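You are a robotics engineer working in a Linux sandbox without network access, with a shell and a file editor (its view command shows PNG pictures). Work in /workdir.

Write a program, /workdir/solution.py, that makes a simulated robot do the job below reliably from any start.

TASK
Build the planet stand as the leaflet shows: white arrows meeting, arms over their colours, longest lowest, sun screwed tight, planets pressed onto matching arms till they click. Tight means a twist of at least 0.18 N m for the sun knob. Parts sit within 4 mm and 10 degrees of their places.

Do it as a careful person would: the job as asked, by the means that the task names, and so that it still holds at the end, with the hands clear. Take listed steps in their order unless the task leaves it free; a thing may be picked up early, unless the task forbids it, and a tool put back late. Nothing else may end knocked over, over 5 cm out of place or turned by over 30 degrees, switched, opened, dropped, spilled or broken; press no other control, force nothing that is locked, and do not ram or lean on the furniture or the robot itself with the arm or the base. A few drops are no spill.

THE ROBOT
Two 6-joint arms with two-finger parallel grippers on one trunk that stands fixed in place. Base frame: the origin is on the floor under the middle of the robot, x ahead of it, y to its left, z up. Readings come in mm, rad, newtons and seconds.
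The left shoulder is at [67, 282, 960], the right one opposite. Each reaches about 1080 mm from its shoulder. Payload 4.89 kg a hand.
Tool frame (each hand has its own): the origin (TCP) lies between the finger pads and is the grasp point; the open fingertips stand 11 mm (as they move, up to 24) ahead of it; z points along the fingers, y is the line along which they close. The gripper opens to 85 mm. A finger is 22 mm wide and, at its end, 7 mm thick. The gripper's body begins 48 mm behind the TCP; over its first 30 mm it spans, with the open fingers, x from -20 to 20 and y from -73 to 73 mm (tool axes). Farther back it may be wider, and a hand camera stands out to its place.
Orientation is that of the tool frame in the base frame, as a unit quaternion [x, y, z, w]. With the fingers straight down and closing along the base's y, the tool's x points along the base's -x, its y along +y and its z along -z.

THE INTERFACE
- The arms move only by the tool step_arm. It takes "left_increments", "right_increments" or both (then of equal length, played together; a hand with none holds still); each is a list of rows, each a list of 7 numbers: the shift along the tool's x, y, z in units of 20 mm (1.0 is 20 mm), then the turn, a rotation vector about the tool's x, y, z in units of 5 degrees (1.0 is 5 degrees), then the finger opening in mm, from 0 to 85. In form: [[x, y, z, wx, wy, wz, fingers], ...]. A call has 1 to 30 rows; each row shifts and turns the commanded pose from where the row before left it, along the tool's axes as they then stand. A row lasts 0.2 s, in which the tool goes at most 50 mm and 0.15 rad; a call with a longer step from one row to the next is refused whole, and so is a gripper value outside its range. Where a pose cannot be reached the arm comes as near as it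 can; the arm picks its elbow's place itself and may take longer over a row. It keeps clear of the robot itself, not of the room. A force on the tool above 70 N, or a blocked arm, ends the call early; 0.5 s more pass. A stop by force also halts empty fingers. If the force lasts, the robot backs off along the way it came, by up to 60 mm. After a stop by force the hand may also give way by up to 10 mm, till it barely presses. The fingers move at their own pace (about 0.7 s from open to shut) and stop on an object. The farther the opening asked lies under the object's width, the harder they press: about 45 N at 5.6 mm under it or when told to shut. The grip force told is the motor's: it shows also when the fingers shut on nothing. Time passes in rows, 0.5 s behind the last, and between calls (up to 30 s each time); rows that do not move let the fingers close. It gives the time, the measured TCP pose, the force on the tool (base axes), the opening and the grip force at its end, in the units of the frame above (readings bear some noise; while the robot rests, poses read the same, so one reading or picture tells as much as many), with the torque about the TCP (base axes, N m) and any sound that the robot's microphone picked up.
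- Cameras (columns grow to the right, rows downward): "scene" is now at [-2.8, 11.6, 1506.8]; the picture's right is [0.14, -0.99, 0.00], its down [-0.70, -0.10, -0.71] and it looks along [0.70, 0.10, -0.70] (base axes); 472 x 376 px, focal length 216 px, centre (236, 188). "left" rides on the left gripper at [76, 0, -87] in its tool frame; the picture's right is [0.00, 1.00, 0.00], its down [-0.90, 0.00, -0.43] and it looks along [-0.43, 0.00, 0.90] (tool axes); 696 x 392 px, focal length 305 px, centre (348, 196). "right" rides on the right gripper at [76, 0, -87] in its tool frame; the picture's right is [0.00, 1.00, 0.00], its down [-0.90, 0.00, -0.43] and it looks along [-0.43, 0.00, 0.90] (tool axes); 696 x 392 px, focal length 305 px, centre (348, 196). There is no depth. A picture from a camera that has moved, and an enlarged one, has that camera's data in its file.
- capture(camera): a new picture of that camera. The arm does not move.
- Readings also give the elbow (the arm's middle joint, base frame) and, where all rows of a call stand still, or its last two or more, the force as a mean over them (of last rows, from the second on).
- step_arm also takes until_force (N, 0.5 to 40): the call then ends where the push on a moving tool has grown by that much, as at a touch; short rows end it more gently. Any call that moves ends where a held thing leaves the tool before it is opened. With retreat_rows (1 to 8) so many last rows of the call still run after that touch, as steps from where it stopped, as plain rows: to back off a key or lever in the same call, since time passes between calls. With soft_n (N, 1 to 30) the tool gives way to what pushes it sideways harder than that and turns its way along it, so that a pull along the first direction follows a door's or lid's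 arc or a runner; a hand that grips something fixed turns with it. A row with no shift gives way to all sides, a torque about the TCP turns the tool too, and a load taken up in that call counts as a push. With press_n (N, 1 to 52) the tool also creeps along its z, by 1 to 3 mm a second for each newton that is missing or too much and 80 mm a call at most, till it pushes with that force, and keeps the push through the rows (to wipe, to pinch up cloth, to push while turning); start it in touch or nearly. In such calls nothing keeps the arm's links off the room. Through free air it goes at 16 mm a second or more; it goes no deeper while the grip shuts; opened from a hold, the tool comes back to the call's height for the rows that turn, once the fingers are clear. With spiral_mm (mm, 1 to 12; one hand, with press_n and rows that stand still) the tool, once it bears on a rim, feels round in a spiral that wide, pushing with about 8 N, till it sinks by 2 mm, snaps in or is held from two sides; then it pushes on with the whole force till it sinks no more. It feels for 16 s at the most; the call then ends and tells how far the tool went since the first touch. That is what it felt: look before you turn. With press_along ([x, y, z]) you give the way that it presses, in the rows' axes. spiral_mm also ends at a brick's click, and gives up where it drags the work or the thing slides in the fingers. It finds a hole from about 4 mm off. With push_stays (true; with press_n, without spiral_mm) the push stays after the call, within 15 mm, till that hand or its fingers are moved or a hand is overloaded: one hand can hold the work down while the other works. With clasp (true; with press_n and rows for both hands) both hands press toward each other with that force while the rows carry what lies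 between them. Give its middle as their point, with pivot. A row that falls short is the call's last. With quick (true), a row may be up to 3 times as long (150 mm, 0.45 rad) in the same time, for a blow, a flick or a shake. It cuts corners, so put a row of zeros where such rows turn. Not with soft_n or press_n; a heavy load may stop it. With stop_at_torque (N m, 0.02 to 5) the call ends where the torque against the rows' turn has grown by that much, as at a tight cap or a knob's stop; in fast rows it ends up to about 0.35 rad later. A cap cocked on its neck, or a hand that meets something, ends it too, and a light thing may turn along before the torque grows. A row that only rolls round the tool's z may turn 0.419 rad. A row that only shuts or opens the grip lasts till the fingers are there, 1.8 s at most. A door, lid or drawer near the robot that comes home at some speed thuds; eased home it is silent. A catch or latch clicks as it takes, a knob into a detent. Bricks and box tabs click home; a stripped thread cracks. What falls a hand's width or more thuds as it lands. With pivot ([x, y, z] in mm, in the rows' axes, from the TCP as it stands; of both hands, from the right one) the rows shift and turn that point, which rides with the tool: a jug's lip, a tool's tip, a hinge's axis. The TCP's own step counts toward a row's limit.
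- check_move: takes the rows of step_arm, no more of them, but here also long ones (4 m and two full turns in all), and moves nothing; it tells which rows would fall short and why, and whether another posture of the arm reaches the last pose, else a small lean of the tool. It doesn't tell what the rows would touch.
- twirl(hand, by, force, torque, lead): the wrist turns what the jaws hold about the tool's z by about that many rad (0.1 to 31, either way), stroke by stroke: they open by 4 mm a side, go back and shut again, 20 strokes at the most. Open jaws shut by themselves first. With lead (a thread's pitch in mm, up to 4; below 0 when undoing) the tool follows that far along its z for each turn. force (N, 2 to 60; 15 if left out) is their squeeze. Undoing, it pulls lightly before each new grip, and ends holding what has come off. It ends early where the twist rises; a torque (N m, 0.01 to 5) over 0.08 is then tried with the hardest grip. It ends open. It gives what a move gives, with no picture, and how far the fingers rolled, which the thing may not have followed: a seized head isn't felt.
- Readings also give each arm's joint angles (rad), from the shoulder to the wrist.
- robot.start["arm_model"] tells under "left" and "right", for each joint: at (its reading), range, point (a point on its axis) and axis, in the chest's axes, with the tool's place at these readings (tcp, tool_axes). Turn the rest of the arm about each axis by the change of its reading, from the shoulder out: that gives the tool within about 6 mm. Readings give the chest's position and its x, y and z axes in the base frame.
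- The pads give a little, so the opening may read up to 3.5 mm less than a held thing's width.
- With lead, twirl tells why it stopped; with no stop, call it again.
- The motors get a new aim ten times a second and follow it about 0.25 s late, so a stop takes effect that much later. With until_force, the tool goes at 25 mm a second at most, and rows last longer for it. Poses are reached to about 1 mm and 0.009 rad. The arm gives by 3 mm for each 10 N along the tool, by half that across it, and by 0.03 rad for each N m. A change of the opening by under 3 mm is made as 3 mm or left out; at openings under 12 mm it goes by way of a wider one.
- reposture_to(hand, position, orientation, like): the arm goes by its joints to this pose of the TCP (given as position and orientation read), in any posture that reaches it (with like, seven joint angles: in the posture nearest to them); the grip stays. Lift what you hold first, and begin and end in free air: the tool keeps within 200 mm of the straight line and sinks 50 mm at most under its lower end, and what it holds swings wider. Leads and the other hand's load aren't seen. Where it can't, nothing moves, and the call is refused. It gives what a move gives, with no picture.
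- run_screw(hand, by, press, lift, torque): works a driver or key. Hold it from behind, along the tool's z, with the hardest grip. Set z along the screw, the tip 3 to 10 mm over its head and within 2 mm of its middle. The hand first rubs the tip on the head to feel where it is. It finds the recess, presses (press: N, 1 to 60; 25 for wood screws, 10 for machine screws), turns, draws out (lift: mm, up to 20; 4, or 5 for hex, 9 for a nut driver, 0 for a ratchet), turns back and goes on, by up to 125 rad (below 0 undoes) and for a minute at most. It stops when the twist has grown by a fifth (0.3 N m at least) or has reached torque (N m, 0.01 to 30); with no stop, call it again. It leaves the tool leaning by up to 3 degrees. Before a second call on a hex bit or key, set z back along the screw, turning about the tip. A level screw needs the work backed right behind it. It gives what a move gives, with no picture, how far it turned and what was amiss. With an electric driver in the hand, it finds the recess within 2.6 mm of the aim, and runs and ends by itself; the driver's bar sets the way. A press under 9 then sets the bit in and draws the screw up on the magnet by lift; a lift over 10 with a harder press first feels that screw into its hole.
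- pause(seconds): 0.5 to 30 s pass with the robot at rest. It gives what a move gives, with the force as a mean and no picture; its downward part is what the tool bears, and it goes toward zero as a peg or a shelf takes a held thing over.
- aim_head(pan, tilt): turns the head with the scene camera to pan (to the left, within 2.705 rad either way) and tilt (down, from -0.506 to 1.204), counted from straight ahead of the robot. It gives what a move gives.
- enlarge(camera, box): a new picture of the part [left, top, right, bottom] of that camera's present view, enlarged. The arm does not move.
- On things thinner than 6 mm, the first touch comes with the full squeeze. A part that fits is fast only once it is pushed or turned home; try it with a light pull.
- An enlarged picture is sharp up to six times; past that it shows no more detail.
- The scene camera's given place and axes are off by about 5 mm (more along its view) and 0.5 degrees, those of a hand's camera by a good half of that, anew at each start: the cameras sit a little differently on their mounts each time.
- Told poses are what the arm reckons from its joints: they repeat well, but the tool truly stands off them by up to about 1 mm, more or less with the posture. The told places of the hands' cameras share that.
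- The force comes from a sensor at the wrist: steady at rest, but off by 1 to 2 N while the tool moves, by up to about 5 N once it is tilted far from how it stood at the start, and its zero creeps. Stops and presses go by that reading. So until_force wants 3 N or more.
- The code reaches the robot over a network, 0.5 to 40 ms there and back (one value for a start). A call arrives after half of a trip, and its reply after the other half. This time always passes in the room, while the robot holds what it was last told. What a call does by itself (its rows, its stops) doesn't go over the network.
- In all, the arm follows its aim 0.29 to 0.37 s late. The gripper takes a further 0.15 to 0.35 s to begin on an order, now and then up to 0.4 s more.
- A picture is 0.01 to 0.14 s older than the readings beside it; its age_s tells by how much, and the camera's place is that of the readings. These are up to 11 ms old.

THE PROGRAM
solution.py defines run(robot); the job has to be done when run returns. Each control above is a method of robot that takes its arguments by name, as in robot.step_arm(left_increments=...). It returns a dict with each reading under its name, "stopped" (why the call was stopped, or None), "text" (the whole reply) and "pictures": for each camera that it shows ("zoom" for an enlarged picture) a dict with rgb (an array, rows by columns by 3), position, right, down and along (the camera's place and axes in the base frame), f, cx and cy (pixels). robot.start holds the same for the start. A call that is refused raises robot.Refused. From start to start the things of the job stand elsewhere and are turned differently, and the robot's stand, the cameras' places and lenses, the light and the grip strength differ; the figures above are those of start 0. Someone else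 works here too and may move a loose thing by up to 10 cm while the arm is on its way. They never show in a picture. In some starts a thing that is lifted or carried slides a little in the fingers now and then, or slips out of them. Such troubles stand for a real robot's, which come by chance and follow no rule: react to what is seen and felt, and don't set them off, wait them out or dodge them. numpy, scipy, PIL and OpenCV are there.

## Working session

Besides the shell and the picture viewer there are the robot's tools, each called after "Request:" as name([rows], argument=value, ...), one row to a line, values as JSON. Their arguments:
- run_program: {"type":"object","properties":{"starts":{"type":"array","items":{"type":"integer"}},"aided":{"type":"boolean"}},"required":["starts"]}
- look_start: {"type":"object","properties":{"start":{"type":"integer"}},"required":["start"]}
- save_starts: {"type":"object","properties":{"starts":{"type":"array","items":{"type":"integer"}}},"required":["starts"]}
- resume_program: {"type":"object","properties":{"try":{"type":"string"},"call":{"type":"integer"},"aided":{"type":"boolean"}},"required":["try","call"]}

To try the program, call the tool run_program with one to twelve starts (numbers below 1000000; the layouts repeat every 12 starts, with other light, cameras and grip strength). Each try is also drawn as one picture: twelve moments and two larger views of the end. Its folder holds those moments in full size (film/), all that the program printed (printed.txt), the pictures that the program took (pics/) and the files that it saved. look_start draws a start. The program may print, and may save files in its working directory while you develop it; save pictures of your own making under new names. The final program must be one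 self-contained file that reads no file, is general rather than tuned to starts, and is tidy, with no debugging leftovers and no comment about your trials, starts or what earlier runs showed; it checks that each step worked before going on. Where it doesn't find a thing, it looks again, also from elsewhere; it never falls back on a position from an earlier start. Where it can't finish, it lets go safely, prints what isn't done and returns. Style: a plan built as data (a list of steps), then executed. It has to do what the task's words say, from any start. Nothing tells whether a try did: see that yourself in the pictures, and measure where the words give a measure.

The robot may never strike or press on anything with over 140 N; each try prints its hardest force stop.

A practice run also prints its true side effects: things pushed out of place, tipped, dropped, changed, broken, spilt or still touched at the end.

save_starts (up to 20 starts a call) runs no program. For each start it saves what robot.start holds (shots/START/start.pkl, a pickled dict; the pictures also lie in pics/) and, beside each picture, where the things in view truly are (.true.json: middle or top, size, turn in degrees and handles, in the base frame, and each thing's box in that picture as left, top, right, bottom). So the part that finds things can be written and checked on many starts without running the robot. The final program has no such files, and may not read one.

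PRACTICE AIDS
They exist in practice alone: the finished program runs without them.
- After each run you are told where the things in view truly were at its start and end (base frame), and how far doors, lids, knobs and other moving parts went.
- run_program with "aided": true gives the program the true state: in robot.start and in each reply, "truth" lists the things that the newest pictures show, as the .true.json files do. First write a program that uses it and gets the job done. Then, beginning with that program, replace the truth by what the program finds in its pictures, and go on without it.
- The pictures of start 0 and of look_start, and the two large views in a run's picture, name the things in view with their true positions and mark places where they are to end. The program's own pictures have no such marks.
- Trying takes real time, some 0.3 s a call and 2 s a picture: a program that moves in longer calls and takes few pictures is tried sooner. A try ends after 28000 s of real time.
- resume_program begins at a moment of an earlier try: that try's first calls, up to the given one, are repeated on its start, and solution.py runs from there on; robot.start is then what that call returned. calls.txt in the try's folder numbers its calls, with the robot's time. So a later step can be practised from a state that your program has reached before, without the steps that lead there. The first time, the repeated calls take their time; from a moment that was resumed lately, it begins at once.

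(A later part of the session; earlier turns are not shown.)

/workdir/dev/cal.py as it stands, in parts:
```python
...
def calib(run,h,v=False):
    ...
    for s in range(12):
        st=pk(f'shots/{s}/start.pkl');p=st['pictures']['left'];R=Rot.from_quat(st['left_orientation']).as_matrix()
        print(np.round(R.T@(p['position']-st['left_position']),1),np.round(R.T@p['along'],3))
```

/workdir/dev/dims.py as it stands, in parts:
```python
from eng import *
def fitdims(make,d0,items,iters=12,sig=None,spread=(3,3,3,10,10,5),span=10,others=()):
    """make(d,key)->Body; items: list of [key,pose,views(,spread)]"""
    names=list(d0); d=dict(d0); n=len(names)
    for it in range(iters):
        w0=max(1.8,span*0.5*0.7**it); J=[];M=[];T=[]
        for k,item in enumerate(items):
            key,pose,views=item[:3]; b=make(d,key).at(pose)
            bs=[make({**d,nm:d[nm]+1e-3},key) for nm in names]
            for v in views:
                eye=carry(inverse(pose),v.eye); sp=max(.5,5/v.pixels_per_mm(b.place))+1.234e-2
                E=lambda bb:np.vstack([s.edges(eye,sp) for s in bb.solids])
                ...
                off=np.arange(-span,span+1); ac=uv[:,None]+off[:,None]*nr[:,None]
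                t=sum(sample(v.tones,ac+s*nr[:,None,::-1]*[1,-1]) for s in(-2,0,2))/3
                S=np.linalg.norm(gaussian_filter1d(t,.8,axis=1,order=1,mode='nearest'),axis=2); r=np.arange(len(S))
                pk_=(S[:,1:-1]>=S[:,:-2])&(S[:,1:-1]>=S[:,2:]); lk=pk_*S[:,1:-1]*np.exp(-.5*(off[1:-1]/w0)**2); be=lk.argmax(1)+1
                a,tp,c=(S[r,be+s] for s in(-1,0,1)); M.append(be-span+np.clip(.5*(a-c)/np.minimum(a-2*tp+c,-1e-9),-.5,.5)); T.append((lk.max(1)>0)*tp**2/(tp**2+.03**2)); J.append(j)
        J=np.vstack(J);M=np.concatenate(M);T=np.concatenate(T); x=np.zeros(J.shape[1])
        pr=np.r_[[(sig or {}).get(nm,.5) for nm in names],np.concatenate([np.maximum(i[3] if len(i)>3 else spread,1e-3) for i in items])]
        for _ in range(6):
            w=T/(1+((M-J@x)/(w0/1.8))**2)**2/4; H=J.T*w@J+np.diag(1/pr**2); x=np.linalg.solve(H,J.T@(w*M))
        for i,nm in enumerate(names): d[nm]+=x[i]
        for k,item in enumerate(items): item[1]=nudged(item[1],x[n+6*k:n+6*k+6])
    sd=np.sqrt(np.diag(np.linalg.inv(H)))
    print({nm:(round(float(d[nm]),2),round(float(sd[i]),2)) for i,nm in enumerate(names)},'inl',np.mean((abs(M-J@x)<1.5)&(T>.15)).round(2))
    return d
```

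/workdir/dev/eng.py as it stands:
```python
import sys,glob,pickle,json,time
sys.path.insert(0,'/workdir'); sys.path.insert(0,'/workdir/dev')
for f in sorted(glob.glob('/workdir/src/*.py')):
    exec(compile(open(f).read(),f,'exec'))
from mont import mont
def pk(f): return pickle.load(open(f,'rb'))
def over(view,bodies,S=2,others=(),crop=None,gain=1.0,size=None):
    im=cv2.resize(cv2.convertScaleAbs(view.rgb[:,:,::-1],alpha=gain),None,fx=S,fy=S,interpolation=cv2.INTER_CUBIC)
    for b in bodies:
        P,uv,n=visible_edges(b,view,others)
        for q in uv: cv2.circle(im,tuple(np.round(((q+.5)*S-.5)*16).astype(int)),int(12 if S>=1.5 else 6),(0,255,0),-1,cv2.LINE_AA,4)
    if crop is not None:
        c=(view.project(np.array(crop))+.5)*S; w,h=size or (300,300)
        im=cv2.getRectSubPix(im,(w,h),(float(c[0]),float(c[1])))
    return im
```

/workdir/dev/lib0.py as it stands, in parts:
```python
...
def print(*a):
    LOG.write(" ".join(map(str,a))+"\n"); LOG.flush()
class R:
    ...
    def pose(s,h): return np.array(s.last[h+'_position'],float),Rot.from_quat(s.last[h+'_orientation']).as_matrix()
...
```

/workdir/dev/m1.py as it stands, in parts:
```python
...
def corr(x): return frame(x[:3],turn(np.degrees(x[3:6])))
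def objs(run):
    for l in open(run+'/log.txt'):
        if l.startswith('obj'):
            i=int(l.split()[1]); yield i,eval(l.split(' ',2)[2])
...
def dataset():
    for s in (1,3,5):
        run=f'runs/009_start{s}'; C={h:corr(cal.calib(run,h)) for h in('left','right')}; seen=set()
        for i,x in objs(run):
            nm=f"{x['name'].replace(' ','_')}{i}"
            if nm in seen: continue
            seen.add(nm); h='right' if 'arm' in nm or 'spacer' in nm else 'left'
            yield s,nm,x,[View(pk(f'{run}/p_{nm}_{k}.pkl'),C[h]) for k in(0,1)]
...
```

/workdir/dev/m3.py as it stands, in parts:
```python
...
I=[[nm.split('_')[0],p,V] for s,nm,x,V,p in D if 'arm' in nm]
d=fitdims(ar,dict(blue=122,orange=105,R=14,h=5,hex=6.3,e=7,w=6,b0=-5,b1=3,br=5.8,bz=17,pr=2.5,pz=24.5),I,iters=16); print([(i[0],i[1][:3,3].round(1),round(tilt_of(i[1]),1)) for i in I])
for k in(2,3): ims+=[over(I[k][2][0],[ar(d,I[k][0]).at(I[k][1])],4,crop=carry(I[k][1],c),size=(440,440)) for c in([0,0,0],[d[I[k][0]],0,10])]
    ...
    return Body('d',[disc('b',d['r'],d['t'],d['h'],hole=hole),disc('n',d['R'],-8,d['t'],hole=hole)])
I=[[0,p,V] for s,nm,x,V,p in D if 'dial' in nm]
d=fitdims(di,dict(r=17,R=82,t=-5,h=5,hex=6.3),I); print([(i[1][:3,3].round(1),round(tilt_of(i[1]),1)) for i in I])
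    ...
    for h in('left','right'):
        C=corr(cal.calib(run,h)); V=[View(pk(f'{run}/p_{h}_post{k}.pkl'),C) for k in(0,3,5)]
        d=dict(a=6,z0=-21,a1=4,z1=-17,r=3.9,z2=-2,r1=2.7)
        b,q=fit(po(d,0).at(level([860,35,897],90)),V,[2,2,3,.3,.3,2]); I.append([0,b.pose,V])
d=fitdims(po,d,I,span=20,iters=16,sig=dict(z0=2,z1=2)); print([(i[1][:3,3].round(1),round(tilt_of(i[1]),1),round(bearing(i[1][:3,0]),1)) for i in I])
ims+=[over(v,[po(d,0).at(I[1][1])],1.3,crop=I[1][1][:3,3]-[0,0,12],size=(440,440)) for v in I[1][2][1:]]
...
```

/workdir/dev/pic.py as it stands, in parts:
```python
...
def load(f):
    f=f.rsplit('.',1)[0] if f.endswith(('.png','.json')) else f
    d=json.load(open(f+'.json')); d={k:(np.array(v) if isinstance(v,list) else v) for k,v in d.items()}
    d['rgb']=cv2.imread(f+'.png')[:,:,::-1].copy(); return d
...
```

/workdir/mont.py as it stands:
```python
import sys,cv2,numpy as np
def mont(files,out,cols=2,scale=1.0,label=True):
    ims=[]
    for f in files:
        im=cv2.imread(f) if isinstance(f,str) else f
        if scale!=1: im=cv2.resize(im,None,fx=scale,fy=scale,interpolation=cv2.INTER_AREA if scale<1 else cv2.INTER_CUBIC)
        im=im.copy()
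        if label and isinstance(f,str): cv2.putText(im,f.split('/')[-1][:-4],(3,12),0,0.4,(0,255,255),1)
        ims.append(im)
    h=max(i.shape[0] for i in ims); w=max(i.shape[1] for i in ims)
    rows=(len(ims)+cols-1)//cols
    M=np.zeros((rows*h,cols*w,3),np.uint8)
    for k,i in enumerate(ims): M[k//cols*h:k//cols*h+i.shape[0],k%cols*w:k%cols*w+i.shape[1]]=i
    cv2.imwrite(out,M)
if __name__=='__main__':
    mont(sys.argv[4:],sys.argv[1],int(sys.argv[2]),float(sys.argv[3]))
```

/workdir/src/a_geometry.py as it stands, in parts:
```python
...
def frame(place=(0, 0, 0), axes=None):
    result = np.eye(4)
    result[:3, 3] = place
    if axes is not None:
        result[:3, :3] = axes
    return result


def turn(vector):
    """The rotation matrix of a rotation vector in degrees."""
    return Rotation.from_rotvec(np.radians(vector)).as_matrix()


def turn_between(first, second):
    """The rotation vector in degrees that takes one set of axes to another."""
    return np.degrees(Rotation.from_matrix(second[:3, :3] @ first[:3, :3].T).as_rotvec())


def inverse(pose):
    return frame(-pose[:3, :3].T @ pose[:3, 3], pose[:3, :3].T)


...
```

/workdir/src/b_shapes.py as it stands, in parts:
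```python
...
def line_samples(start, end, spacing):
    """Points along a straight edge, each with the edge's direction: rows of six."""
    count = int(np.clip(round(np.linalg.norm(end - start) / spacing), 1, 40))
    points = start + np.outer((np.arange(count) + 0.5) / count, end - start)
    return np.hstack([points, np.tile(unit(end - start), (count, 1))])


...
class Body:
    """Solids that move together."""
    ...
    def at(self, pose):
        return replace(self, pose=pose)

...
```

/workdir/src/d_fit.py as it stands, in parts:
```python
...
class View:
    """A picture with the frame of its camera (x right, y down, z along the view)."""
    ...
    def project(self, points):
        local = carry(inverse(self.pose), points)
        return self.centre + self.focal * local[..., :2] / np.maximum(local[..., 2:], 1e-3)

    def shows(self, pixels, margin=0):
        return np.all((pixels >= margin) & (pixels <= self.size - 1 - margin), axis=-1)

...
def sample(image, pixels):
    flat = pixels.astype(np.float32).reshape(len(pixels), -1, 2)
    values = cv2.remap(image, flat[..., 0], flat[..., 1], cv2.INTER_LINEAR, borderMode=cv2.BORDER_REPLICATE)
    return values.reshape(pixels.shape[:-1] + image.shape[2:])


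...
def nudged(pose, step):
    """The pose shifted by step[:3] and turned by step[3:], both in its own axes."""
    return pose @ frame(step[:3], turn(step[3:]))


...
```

View /workdir/v/a.png

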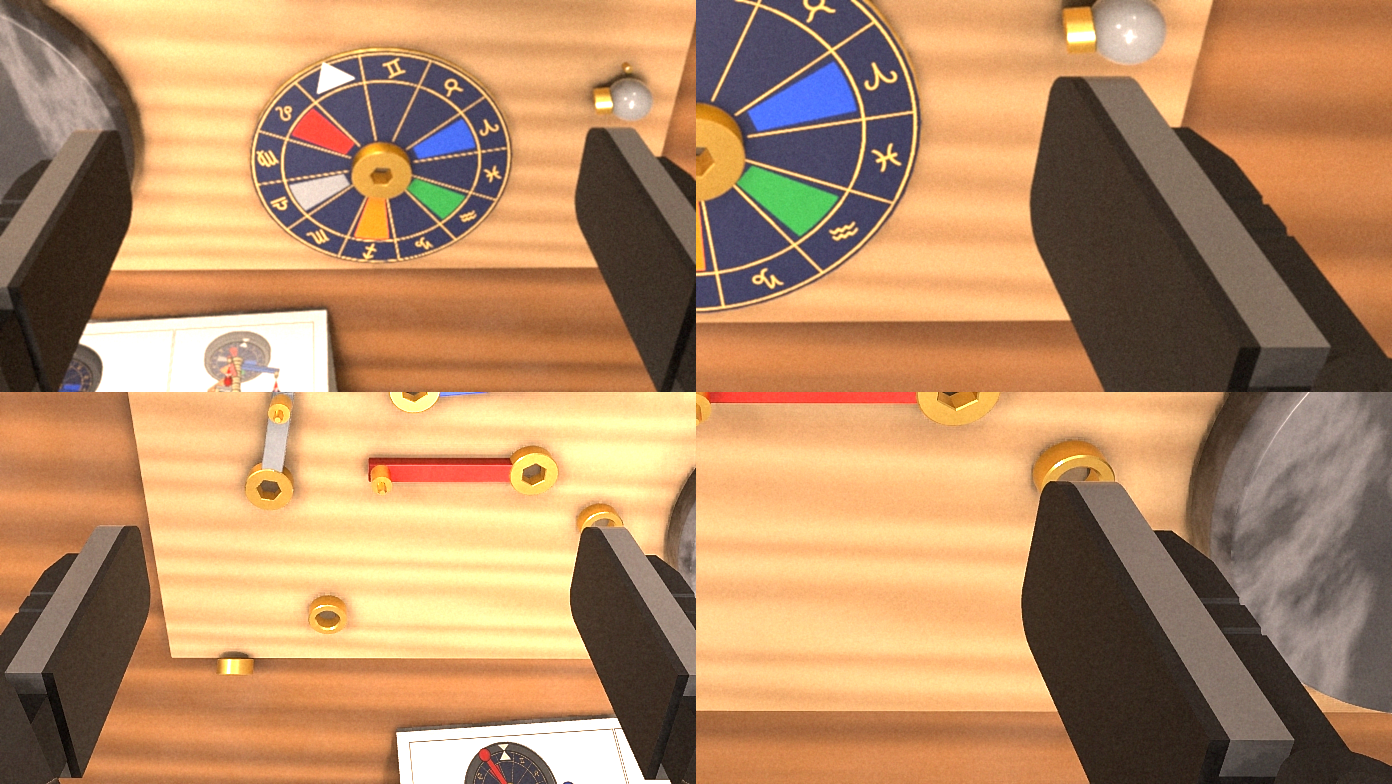

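```bash
cd /workdir && python3 - <<'E'
import re
s=open('dev/dims.py').read()
s=s.replace("names=list(d0); d=dict(d0); n=len(names)","names=list(d0); d=dict(d0); n=len(names); tot=np.zeros(n+6*len(items))")
s=s.replace("x=np.linalg.solve(H,J.T@(w*M))","x=np.linalg.solve(H,J.T@(w*M)-anchor*tot/pr**2)")
s=s.replace("        for i,nm in enumerate(names): d[nm]+=x[i]","        tot+=x\n        for i,nm in enumerate(names): d[nm]+=x[i]")
s=s.replace("others=()):","others=(),anchor=0):").replace("    return d\n","    fitdims.tot=tot[n:].reshape(-1,6)\n    return d\n")
open('dev/dims.py','w').write(s)
E
cat >> src/b_shapes.py <<'E'
E
cat > dev/m5.py <<'E'
from m1 import *
from dims import fitdims
@dataclass
class Lines:
    ends: np.ndarray
    def distance(self,p): return np.full(p.shape[:-1],1e3)
    def edges(self,eye,sp): return np.vstack([line_samples(a,b,sp) for a,b in self.ends])
    def skin(self): return self.ends.reshape(-1,3)
MOUNT=frame((76.3,0,-87.1),turn([0,-25.47,0])@turn([0,0,90]))
def hand(d,k):
    L=np.array([[(11,d['yi'],-24),(11,d['yi'],5)],[(11,d['yo'],-24),(11,d['yo'],5)],[(11,44.6,d['zb']),(11,48.6,d['zb'])],
      [(9.5,44.5,d['zt']),(9.5,48.5,d['zt'])],[(-11,d['yf'],-20),(-11,d['yf'],4)],[(-6,d['yt'],11),(5,d['yt'],11)]],float)
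    return Body('h',[Lines(np.vstack([L,L*[1,-1,1]]))])
d=dict(yi=44,yo=49.3,zb=-25.3,zt=10,yf=42.6,yt=42.7); I=[]
for s in list(range(18))+[24,25]:
    st=pk(f'shots/{s}/start.pkl')
    for h in('left','right'):
        v=View(st['pictures'][h]); T=v.pose@inverse(MOUNT); b,q=fit(hand(d,0).at(T),[v],[2,2,2,.3,.3,.3]); I.append([T,b.pose,[v],[2,2,2,.3,.3,.3]])
print([round(float(np.linalg.norm(i[1][:3,3]-i[0][:3,3])),1) for i in I])
Z=[]
for s in(1,3,5):
    for h in('left','right'):
        V=[View(pk(f'runs/009_start{s}/p_{h}_{k}.pkl')) for k in('fing','fingp','fingm')]; T=V[0].pose@inverse(MOUNT); b,q=fit(hand(d,0).at(T),V,[2,2,2,.3,.3,.3]); Z.append([T,b.pose,V,[2,2,2,.3,.3,.3]])
I+=Z
for rep in range(3):
    d=fitdims(hand,d,I,span=6,iters=5)
    O=np.array([np.r_[(inverse(i[0])@i[1])[:3,3],turn_between(np.eye(4),inverse(i[0])@i[1])] for i in I]); print(O.mean(0).round(2),O.std(0).round(2))
for i,z,(s,h) in zip(O[-6:],Z,[(s,h) for s in(1,3,5) for h in('left','right')]):
    C=inverse(z[2][0].pose)@z[0]@inverse(z[1])@z[2][0].pose
    x=cal.calib(f'runs/009_start{s}',h); print(C[:3,3].round(2),turn_between(np.eye(4),C).round(2),'| arrow',x[:3].round(2),np.degrees(x[3:6]).round(2))
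mont([over(z[2][1],[hand(d,0).at(z[1])],1,gain=1.8) for z in Z[:2]],'v/a.png',2)
E
python3 dev/m5.py
```

```text
[1.2, 1.0, 2.1, 2.3, 4.3, 3.7, 0.9, 5.4, 3.5, 4.0, 4.9, 3.7, 2.5, 2.4, 2.0, 2.9, 4.3, 4.2, 3.1, 2.3, 5.6, 1.7, 2.3, 3.9, 4.9, 3.0, 3.4, 4.3, 3.9, 2.0, 0.9, 2.9, 5.1, 3.8, 6.5, 2.6, 6.4, 3.4, 3.6, 2.5]
{'yi': (44.18, 0.14), 'yo': (49.3, 0.15), 'zb': (-26.23, 0.23), 'zt': (9.99, 0.28), 'yf': (42.73, 0.1), 'yt': (42.57, 0.11)} inl 0.98
[ 0.76  0.05 -1.14 -0.05 -0.09 -0.  ] [2.37 1.71 2.29 0.14 0.12 0.11]
{'yi': (44.18, 0.14), 'yo': (49.31, 0.15), 'zb': (-26.35, 0.23), 'zt': (9.89, 0.28), 'yf': (42.74, 0.1), 'yt': (42.63, 0.11)} inl 0.98
[ 0.74  0.04 -1.07 -0.05 -0.14 -0.01] [2.37 1.7  2.34 0.15 0.16 0.13]
{'yi': (44.2, 0.14), 'yo': (49.32, 0.15), 'zb': (-26.42, 0.23), 'zt': (9.84, 0.28), 'yf': (42.75, 0.1), 'yt': (42.66, 0.11)} inl 0.98
[ 0.71  0.04 -1.   -0.05 -0.17 -0.02] [2.37 1.7  2.35 0.16 0.19 0.15]
[-1.33  0.34  4.16] [0.44 0.24 0.22] | arrow [-2.18 -1.31 -0.87] [ 0.2   0.37 -0.08]
[ 0.37  2.62 -2.01] [ 0.05 -0.13  0.15] | arrow [-1.09  1.31 -0.47] [-0.2   0.18 -0.06]
[ 1.06  1.22 -0.89] [ 0.1  -0.35 -0.1 ] | arrow [ 1.13  0.35 -2.25] [-0.22 -0.37  0.1 ]
[3.69 1.51 3.42] [-0.19 -0.1  -0.01] | arrow [ 3.83  0.91 -1.59] [-0.26 -0.1   0.11]
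[-1.22  3.37  3.12] [ 0.27 -0.15 -0.09] | arrow [-1.65  3.65 -1.24] [ 0.19 -0.11  0.03]
[-2.14 -2.41 -2.13] [ 0.11 -0.09 -0.13] | arrow [-1.61 -3.55  0.07] [-0.23 -0.16  0.03]
```

```bash
cd /workdir && python3 - <<'E'
s=open('dev/m1.py').read()
s=s.replace("def objs(run):",'''@dataclass
class Lines:
    ends: np.ndarray
    def distance(self,p): return np.full(p.shape[:-1],1e3)
    def edges(self,eye,sp): return np.vstack([line_samples(a,b,sp) for a,b in self.ends])
    def skin(self): return self.ends.reshape(-1,3)
MOUNT=frame((76.3,0,-87.1),turn([0,-25.47,0])@turn([0,0,90]))
def fcal(run,h):
    d=dict(yi=44.15,yo=49.25,zb=-26.3,zt=9.9,yf=42.7,yt=42.6)
    L=np.array([[(11,d['yi'],-24),(11,d['yi'],5)],[(11,d['yo'],-24),(11,d['yo'],5)],[(11,44.6,d['zb']),(11,48.6,d['zb'])],
      [(9.5,44.5,d['zt']),(9.5,48.5,d['zt'])],[(-11,d['yf'],-20),(-11,d['yf'],4)],[(-6,d['yt'],11),(5,d['yt'],11)]],float)
    V=[View(pk(f'{run}/p_{h}_{k}.pkl')) for k in('fing','fingp','fingm')]; T=V[0].pose@inverse(MOUNT)
    b,q=fit(Body('h',[Lines(np.vstack([L,L*[1,-1,1]]))]).at(T),V,[2.3,2.3,2.3,.1,.1,.1])
    return inverse(V[0].pose)@T@inverse(b.pose)@V[0].pose
def objs(run):''').replace("corr(cal.calib(run,h))","fcal(run,h)")
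open('dev/m1.py','w').write(s)
s=open('dev/m3.py').read().replace("corr(cal.calib(run,h))","fcal(run,h)")
s=s.replace("I=[[0,p,V] for s,nm,x,V,p in D if 'dial' in nm]","I=[[0,nudged(p,np.array([0,0,0,0,0,90.])),V] for s,nm,x,V,p in D if 'dial' in nm]")
s=s.replace("dict(a=6,z0=-21,a1=4,z1=-17,r=3.9,z2=-2,r1=2.7)","dict(a=6,z0=-15.5,a1=4.3,z1=-11.5,r=4,z2=-1.5,r1=3)").replace("[860,35,897]","[860,35,899]").replace("span=20,iters=16,sig=dict(z0=2,z1=2)","span=12,iters=16")
s=s.replace("blue=122,orange=105,R=14,h=5,hex=6.3,e=7,w=6,b0=-5,b1=3,br=5.8,bz=17,pr=2.5,pz=24.5),I,iters=16","blue=122,orange=104,R=14,h=5,hex=6.3,e=7,w=6,b0=-5,b1=3,br=5.8,bz=17,pr=2.5,pz=24.5),I,iters=16,span=14")
open('dev/m3.py','w').write(s)
E
python3 dev/m1.py && python3 dev/m3.py
```

```text
1 blue_planet_arm0 [887.0, -384.0, 764.0] -86.0 0 -> [ 882.8 -325.3  753.4] -86.3 0.5 0.81 0.2
1 orange_planet_arm1 [792.0, -367.0, 764.0] -52.0 0 -> [ 762.1 -327.3  753.1] -52.1 0.2 0.76 0.2
1 brass_spacer2 [656.0, -266.0, 752.0] 69.0 46 -> [ 655.8 -264.9  751. ] 0.7 46.2 0.63 0.8
1 brass_spacer3 [676.0, -380.0, 754.0] -108.0 0 -> [ 675.3 -379.3  753.2] -1.6 0.6 0.79 0.2
1 zodiac_dial0 [890.0, 280.0, 755.0] -65.0 0 -> [891.4 279.1 755.5] -65.7 1.4 0.68 0.2
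1 blue_planet1 [712.0, 176.0, 765.0] -17.0 90 -> [715.4 174.  766.6] 13.6 88.9 0.63 1.3
1 orange_planet2 [707.0, 314.0, 765.0] -170.0 89 -> [710.2 313.8 767.4] -4.6 88.3 0.67 1.2
1 red_planet3 [683.0, 486.0, 752.0] 45.0 75 -> [685.7 483.4 752.7] 37.8 78.3 0.63 1.3
3 blue_planet_arm0 [693.0, -126.0, 764.0] -163.0 0 -> [ 747.3 -110.8  751.7] -162.7 0.6 0.83 0.2
3 orange_planet_arm1 [882.0, -212.0, 764.0] -94.0 0 -> [ 884.6 -165.1  753. ] -94.2 0.9 0.81 0.2
3 brass_spacer2 [654.0, -37.0, 751.0] 27.0 32 -> [653.2 -38.9 749.6] -0.1 31.9 0.82 0.8
3 brass_spacer3 [801.0, -93.0, 754.0] -17.0 0 -> [800.1 -94.9 752.7] 0.4 0.8 0.91 0.2
3 zodiac_dial0 [911.0, 283.0, 755.0] 81.0 0 -> [911.7 282.7 754.7] 81.5 1.4 0.65 0.2
3 blue_planet1 [691.0, 437.0, 765.0] 36.0 90 -> [693.1 439.  764.9] -50.8 90.2 0.55 1.0
3 red_planet2 [775.0, 529.0, 752.0] -108.0 74 -> [772.6 531.5 751.5] 43.2 73.9 0.74 0.9
3 green_planet3 [600.0, 408.0, 752.0] -21.0 73 -> [595.8 407.3 753.7] -0.1 69.4 0.71 1.3
5 blue_planet_arm0 [766.0, -169.0, 764.0] 95.0 0 -> [ 771.4 -225.9  753.7] 95.2 1.8 0.87 0.2
5 orange_planet_arm1 [690.0, -203.0, 764.0] 62.0 0 -> [ 667.7 -245.9  753.4] 62.2 1.3 0.85 0.2
5 brass_spacer2 [649.0, -92.0, 750.0] -92.0 25 -> [649.2 -91.6 748.7] 0.1 24.5 0.77 0.9
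5 brass_spacer3 [863.0, -109.0, 754.0] -150.0 0 -> [ 862.6 -108.8  753.1] 0.3 0.4 0.9 0.2
5 zodiac_dial0 [851.0, 271.0, 755.0] -172.0 0 -> [851.2 270.1 755.7] -171.7 0.3 0.65 0.2
5 blue_planet1 [796.0, 401.0, 765.0] 179.0 90 -> [792.4 400.2 765.2] 22.8 90.0 0.56 1.3
5 orange_planet2 [846.0, 507.0, 757.0] 94.0 89 -> [846.4 507.2 761.3] -7.9 89.5 0.74 1.2
5 red_planet3 [673.0, 299.0, 761.0] 7.0 73 -> [668.6 298.  762.4] -0.3 73.9 0.65 1.1
{'R': (12.5, 0.01), 'h': (5.0, 0.03), 'C': (0.57, 0.01), 'r': (7.35, 0.01), 'c': (1.0, 0.02), 'cz': (1.03, 0.04)} inl 0.87
[array([ 655.8, -264.8,  751.1]), array([ 675.3, -379.3,  753.3]), array([653.1, -38.9, 749.8]), array([800.1, -94.9, 752.7]), array([649. , -91.6, 748.9]), array([ 862.6, -108.8,  753.1])]
{'blue': (15.97, 0.02), 'orange': (16.8, 0.03), 'red': (12.93, 0.02), 'green': (13.9, 0.03), 'lblue': (6.92, 0.05), 'lorange': (6.87, 0.08), 'lred': (6.61, 0.06), 'lgreen': (6.55, 0.11), 'R': (7.38, 0.02), 'C': (0.02, 0.02), 'r': (2.93, 0.08), 'rr': (4.25, 0.05)} inl 0.8
[('blue', array([715.4, 174.2, 766. ]), 88), ('orange', array([710.3, 314. , 766.9]), 86), ('red', array([685.6, 483.7, 752.7]), 77), ('blue', array([693.1, 439.4, 764.4]), 88), ('red', array([772.6, 531.6, 751.1]), 76), ('green', array([595.7, 407.3, 753.9]), 73), ('blue', array([792. , 400.4, 764.9]), 90), ('orange', array([848.5, 507.4, 758.2]), 86), ('red', array([668.8, 297.9, 762.2]), 73)]
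{'blue': (122.0, 0.14), 'orange': (104.05, 0.11), 'R': (13.82, 0.04), 'h': (3.7, 0.17), 'hex': (6.46, 0.05), 'e': (6.67, 0.17), 'w': (5.9, 0.03), 'b0': (-4.93, 0.19), 'b1': (2.84, 0.17), 'br': (5.7, 0.05), 'bz': (16.53, 0.24), 'pr': (2.4, 0.06), 'pz': (24.39, 0.25)} inl 0.89
[('blue', array([ 882.8, -325.3,  753.3]), 0.4), ('orange', array([ 761.9, -327.2,  753.3]), 0.1), ('blue', array([ 747.7, -110.8,  752.5]), 0.0), ('orange', array([ 884.5, -164.9,  753.1]), 0.5), ('blue', array([ 771.5, -225.8,  753.9]), 0.8), ('orange', array([ 667.8, -245.9,  753.6]), 0.8)]
{'r': (18.31, 0.07), 'R': (80.54, 0.07), 't': (-8.03, 0.15), 'h': (2.99, 0.18), 'hex': (6.34, 0.09)} inl 0.84
[(array([891.3, 279.4, 757.7]), 0.2), (array([910.7, 282.7, 757.9]), 1.5), (array([851.5, 270.2, 757.7]), 0.4)]
{'a': (6.02, 0.01), 'z0': (-15.17, 0.06), 'a1': (4.27, 0.02), 'z1': (-11.55, 0.06), 'r': (4.04, 0.01), 'z2': (-1.51, 0.05), 'r1': (3.04, 0.02)} inl 0.72
[(array([859.2,  34.3, 899.9]), 0.4, 90.0), (array([859.6,  35.6, 897.3]), 0.1, 90.1), (array([860.1,  35.3, 896. ]), 0.1, 90.2), (array([861.1,  33.2, 895.8]), 0.6, 90.1), (array([861.9,  34.7, 895.3]), 0.3, 90.6), (array([859.6,  35.2, 897.2]), 0.2, 89.7)]
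```

```bash
cd /workdir && python3 - <<'E'
import pickle,json
for s in (0,7):
    st=pickle.load(open(f'shots/{s}/start.pkl','rb'))
    print([k for k in st])
    for h in ('left','right'):
        m=st['arm_model'][h]; print(h,json.dumps(m) if s==0 else ''); print(st[h+'_joint angles'],st[h+'_position'],st[h+'_orientation'],st[h+'_elbow'])
    print(st['chest position'],st['chest axes'])
E
```

```text
['stopped', 'text', 'time_s', 'left_position', 'left_orientation', 'left_contact_force', 'left_ft_torque', 'left_width', 'left_grasp_force', 'left_joint angles', 'left_elbow', 'right_position', 'right_orientation', 'right_contact_force', 'right_ft_torque', 'right_width', 'right_grasp_force', 'right_joint angles', 'right_elbow', 'chest position', 'chest axes', 'head pan, tilt', 'pictures', 'arm_model']
left {"at": [-0.04887, 0.04992, 0.0, 1.78949, 1.83975, 1.57062, -0.04887], "range": [[-2.96706, 2.96706], [-1.65806, 1.95477], [0.0, 0.0], [0.03491, 2.86234], [-1.15192, 4.76475], [-2.96706, 2.96706], [-3.05433, 3.05433]], "point": [[60.0, 420.0, 0.0], [66.7, 282.2, 0.0], [66.7, 282.2, 0.0], [81.5, 414.0, 424.5], [459.0, 432.5, 320.4], [465.2, 305.7, 320.4], [565.1, 310.5, 220.4]], "axis": [[0.0, 0.0, -1.0], [-0.0489, 0.9988, 0.0], [0.0, 0.0, 0.0], [-0.0489, 0.9988, 0.0], [0.0489, -0.9988, 0.0], [0.9988, 0.0489, 0.0003], [-0.0004, 0.0001, 1.0]], "slides": [false, false, false, false, false, false, false], "tcp": [565.2, 310.5, 78.4], "tool_axes": [[-1.0, -0.0001, -0.0004], [-0.0001, 1.0, -0.0001], [0.0004, -0.0001, -1.0]]}
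[-0.049, 0.051, 0.0, 1.789, 1.84, 1.571, -0.049] [565.2, 310.5, 1038.4] [0.0, 1.0, 0.0, 0.0] [82.0, 414.0, 1384.0]
right {"at": [0.24522, 0.08936, 0.0, 1.64009, 1.72875, 1.5687, 0.24627], "range": [[-2.96706, 2.96706], [-1.65806, 1.95477], [0.0, 0.0], [0.03491, 2.86234], [-1.15192, 4.76475], [-2.96706, 2.96706], [-3.05433, 3.05433]], "point": [[60.0, -420.0, 0.0], [26.5, -286.1, 0.0], [26.5, -286.1, 0.0], [95.1, -404.0, 423.3], [470.6, -310.0, 361.4], [439.7, -186.8, 361.4], [536.6, -162.4, 261.3]], "axis": [[0.0, 0.0, 1.0], [-0.2428, 0.9701, 0.0], [0.0, 0.0, 0.0], [-0.2428, 0.9701, 0.0], [0.2428, -0.9701, 0.0], [-0.9701, -0.2428, 0.0007], [-0.0012, 0.0018, -1.0]], "slides": [false, false, false, false, false, false, false], "tcp": [536.5, -162.1, 119.3], "tool_axes": [[-1.0, 0.0011, 0.0012], [0.0011, 1.0, 0.0018], [-0.0012, 0.0018, -1.0]]}
[0.244, 0.089, 0.0, 1.641, 1.728, 1.569, 0.246] [536.4, -162.2, 1079.4] [0.001, 1.0, 0.001, -0.001] [95.1, -403.9, 1383.0]
[-0.0, 0.0, 959.9] [[1.0, 0.0, 0.0], [0.0, 1.0, 0.0], [0.0, 0.0, 1.0]]
['stopped', 'text', 'time_s', 'left_position', 'left_orientation', 'left_contact_force', 'left_ft_torque', 'left_width', 'left_grasp_force', 'left_joint angles', 'left_elbow', 'right_position', 'right_orientation', 'right_contact_force', 'right_ft_torque', 'right_width', 'right_grasp_force', 'right_joint angles', 'right_elbow', 'chest position', 'chest axes', 'head pan, tilt', 'pictures', 'arm_model']
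left 
[-0.093, 0.194, 0.0, 1.55, 1.745, 1.571, -0.093] [638.2, 338.7, 1067.4] [0.0, 1.0, 0.0, 0.0] [141.9, 421.0, 1376.9]
right 
[0.236, 0.073, 0.0, 1.607, 1.682, 1.569, 0.237] [535.4, -167.9, 1098.7] [0.001, 1.0, 0.001, 0.001] [87.9, -405.9, 1384.0]
[-0.0, -0.0, 959.7] [[1.0, -0.0004, 0.0], [0.0004, 1.0, 0.0], [0.0, 0.0, 1.0]]
```

```bash
cd /workdir && python3 - <<'E'
import sys; sys.path.insert(0,'dev')
from eng import *
ims=[]
for s in (1,3,5,8):
    ims.append(cv2.resize(pk(f'runs/008_start{s}/p_scene.pkl')['rgb'][:,:,::-1],None,fx=1.5,fy=1.5,interpolation=cv2.INTER_CUBIC))
mont(ims,'v/a.png',2)
ims=[pk(f'runs/008_start{s}/p_scene{k}.pkl')['rgb'][:,:,::-1] for s in(3,8) for k in range(3)]
mont(ims,'v/b.png',3)
E
```

```text
(no output)
```

View /workdir/v/a.png

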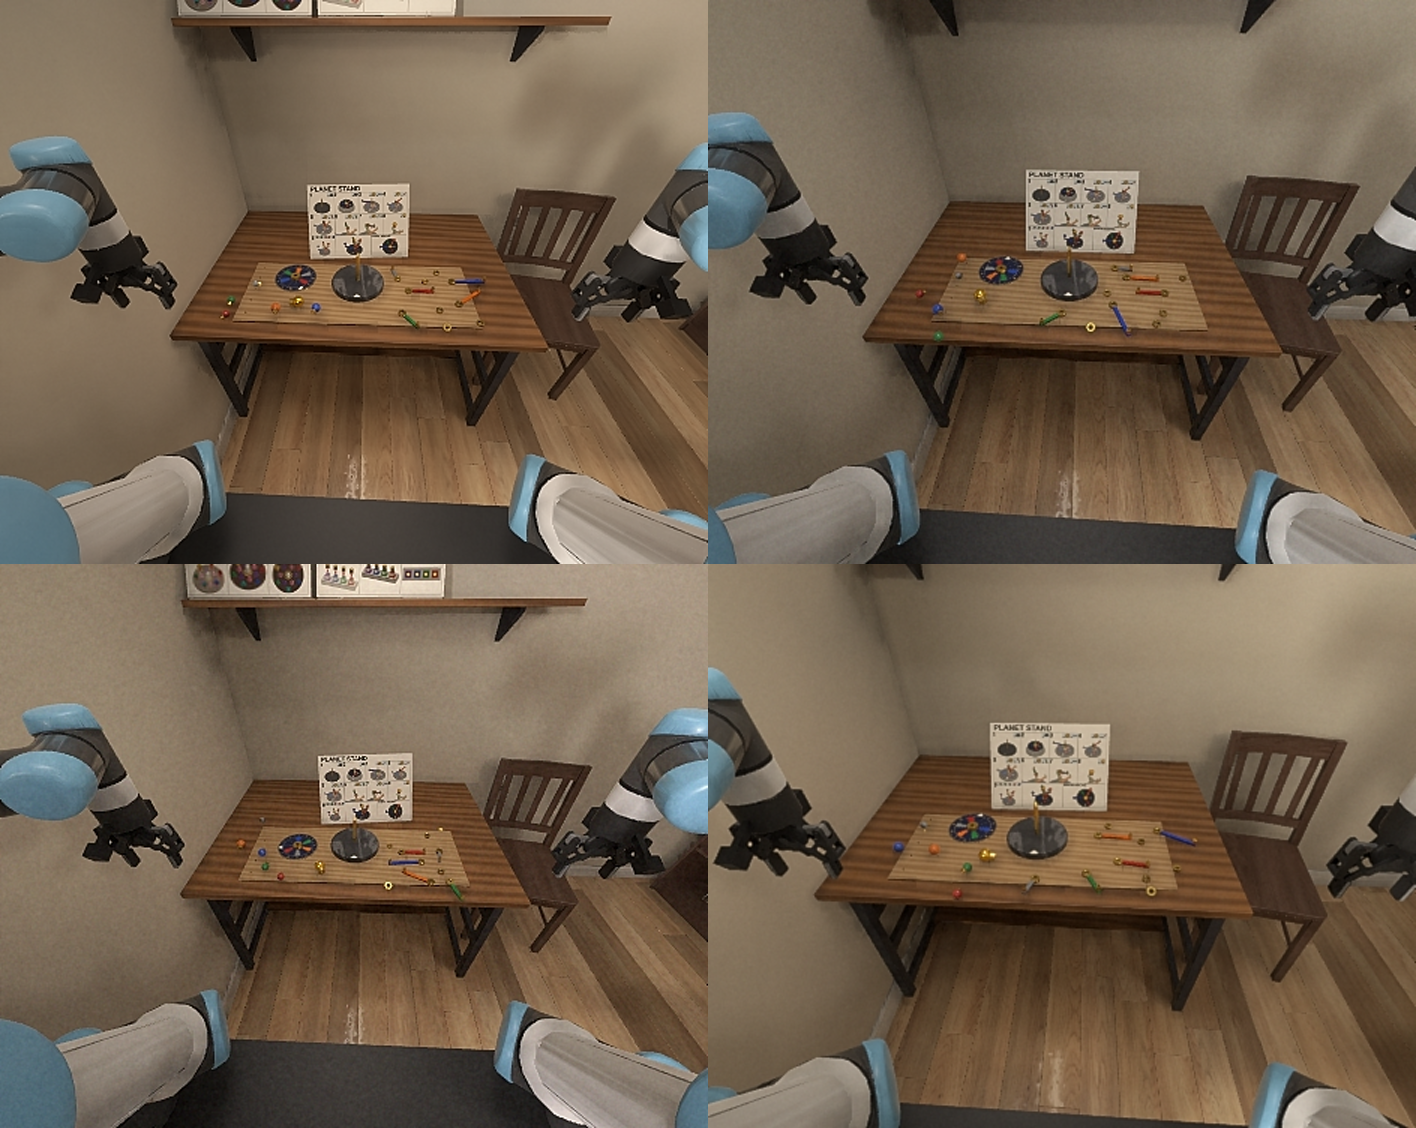

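View /workdir/v/b.png

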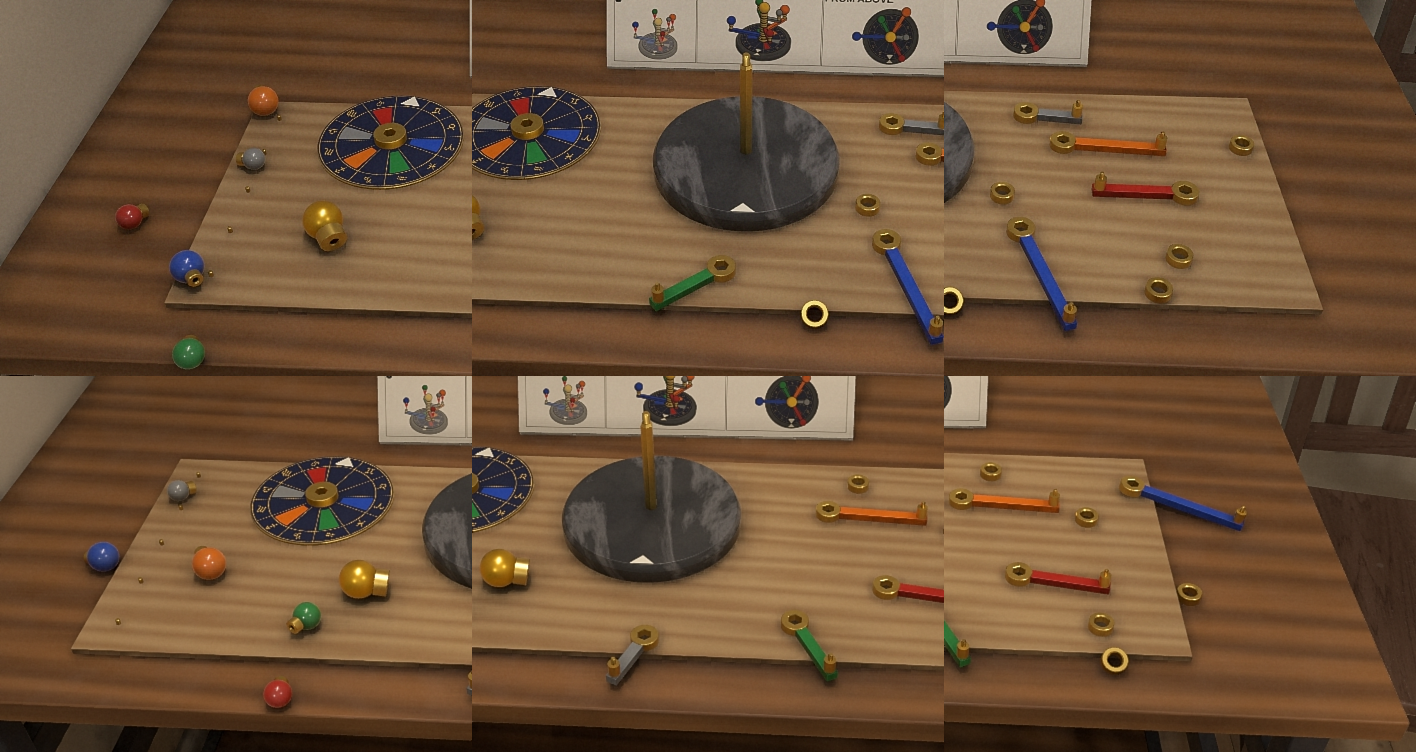

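```bash
cd /workdir && cat > dev/c1.py <<'E'
from eng import *
import glob
def truth(s):
    T={}
    for f in glob.glob(f'shots/{s}/**/*.true.json',recursive=True):
        d=json.load(open(f)); d=d.get('things',d) if isinstance(d,dict) else d
        for x in d: T[(x['name'],tuple(x['centre']))]=x
    return list(T.values())
if __name__=='__main__':
  ims=[]
  for s in (0,1,2,3,4,5,6,7,8,9,10,11,12,13,14,15,16,17):
    st=pk(f'shots/{s}/start.pkl'); row=[]
    for h in('scene','left','right'):
        v=View(st['pictures'][h]); 
        g=np.stack(np.meshgrid(np.arange(720,960,2.),np.arange(-300,400,2.),[750.]),-1).reshape(-1,3); uv=v.project(g); uv=uv[v.shows(uv)]
        c=np.median(sample(v.rgb,uv[None])[0],0); L=np.log(c+6); row.append(f"{c.round()} {L[0]-L[1]:.2f} {L[1]-L[2]:.2f}")
    print(s,*row,sep=' | ')
  P=[[pk(f'runs/008_start{s}/p_scene{k}.pkl') for k in range(3)] for s in(1,3,5,8)]
  P+=[[pk(f'shots/{s}/start.pkl')['pictures'][h] for h in('left','right')] for s in(0,2,6,9)]
  for ps in P:
    c=np.vstack([cv2.GaussianBlur(p['rgb'].astype(np.float32),(0,0),.8).reshape(-1,3) for p in ps]); c=c[c.max(1)>35]; L=np.log(c+6)
    u=L[:,0]-L[:,1]; v=L[:,1]-L[:,2]; i=np.clip(((u+1.3)*130).astype(int),0,419); j=np.clip(((2.0-v)*130).astype(int),0,419)
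    n=np.zeros((420,420)); S=np.zeros((420,420,3)); np.add.at(n,(j,i),1); np.add.at(S,(j,i),c)
    im=np.where(n[...,None]>0,S/np.maximum(n,1)[...,None]*1.3,255).clip(0,255).astype(np.uint8)[:,:,::-1].copy()
    for a in np.arange(-1,2,.5): cv2.line(im,(int((a+1.3)*130),0),(int((a+1.3)*130),419),(0,0,0) if a==0 else (200,200,200),1); cv2.line(im,(0,int((2-a)*130)),(419,int((2-a)*130)),(0,0,0) if a==0 else (200,200,200),1)
    ims.append(im)
  mont(ims,'v/a.png',4)
E
python3 dev/c1.py
```

```text
Traceback (most recent call last):
  File "/workdir/dev/c1.py", line 16, in <module>
    c=np.median(sample(v.rgb,uv[None])[0],0); L=np.log(c+6); row.append(f"{c.round()} {L[0]-L[1]:.2f} {L[1]-L[2]:.2f}")
                ~~~~~~^^^^^^^^^^^^^^^^
  File "/workdir/src/d_fit.py", line 42, in sample
    values = cv2.remap(image, flat[..., 0], flat[..., 1], cv2.INTER_LINEAR, borderMode=cv2.BORDER_REPLICATE)
cv2.error: OpenCV(4.12.0) /io/opencv/modules/imgproc/src/imgwarp.cpp:1713: error: (-215:Assertion failed) dst.cols < SHRT_MAX && dst.rows < SHRT_MAX && src.cols < SHRT_MAX && src.rows < SHRT_MAX in function 'remap'
```

```bash
cd /workdir && sed -i 's/np.arange(720,960,2.),np.arange(-300,400,2.)/np.arange(720,960,4.),np.arange(-300,400,4.)/' dev/c1.py && python3 dev/c1.py
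```

```text
0 | [146. 110.  74.] 0.27 0.37 | [141. 108.  74.] 0.26 0.35 | [145. 109.  74.] 0.28 0.36
1 | [143. 105.  70.] 0.29 0.38 | [149. 107.  73.] 0.32 0.35 | [142. 104.  69.] 0.30 0.38
2 | [149. 114.  80.] 0.26 0.34 | [142. 110.  77.] 0.24 0.34 | [129. 100.  73.] 0.24 0.30
3 | [129.  98.  68.] 0.26 0.34 | [107.  79.  55.] 0.28 0.33 | [126.  95.  64.] 0.27 0.36
4 | [154. 114.  76.] 0.29 0.38 | [145. 104.  69.] 0.31 0.38 | [144. 107.  73.] 0.29 0.36
5 | [140. 105.  71.] 0.27 0.36 | [177. 131.  88.] 0.29 0.37 | [38. 33. 30.] 0.12 0.07
6 | [139. 102.  67.] 0.30 0.39 | [135.  98.  65.] 0.30 0.38 | [125. 100.  70.] 0.21 0.33
7 | [153. 111.  73.] 0.31 0.38 | [138.  96.  62.] 0.35 0.41 | [155. 111.  71.] 0.32 0.42
8 | [141. 105.  69.] 0.28 0.39 | [119.  86.  54.] 0.31 0.42 | [137. 101.  66.] 0.29 0.39
9 | [134.  98.  68.] 0.29 0.34 | [124.  91.  62.] 0.29 0.36 | [133. 102.  73.] 0.25 0.31
10 | [127.  94.  62.] 0.28 0.38 | [154. 113.  76.] 0.29 0.38 | [142. 106.  72.] 0.28 0.36
11 | [120.  88.  57.] 0.30 0.40 | [136. 101.  65.] 0.29 0.41 | [129.  95.  62.] 0.28 0.39
12 | [140. 102.  67.] 0.30 0.39 | [130.  94.  61.] 0.31 0.39 | [131.  94.  62.] 0.32 0.38
13 | [132. 102.  70.] 0.24 0.36 | [150. 106.  70.] 0.33 0.38 | [145. 109.  74.] 0.28 0.36
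14 | [141. 102.  70.] 0.31 0.35 | [112.  86.  59.] 0.24 0.36 | [149. 108.  72.] 0.31 0.38
15 | [151. 112.  72.] 0.29 0.42 | [136. 104.  74.] 0.26 0.31 | [132.  99.  67.] 0.27 0.37
16 | [152. 112.  73.] 0.30 0.40 | [138. 103.  71.] 0.27 0.35 | [164. 118.  79.] 0.31 0.38
17 | [137. 103.  69.] 0.27 0.37 | [135.  99.  67.] 0.29 0.37 | [132.  99.  66.] 0.28 0.38
```

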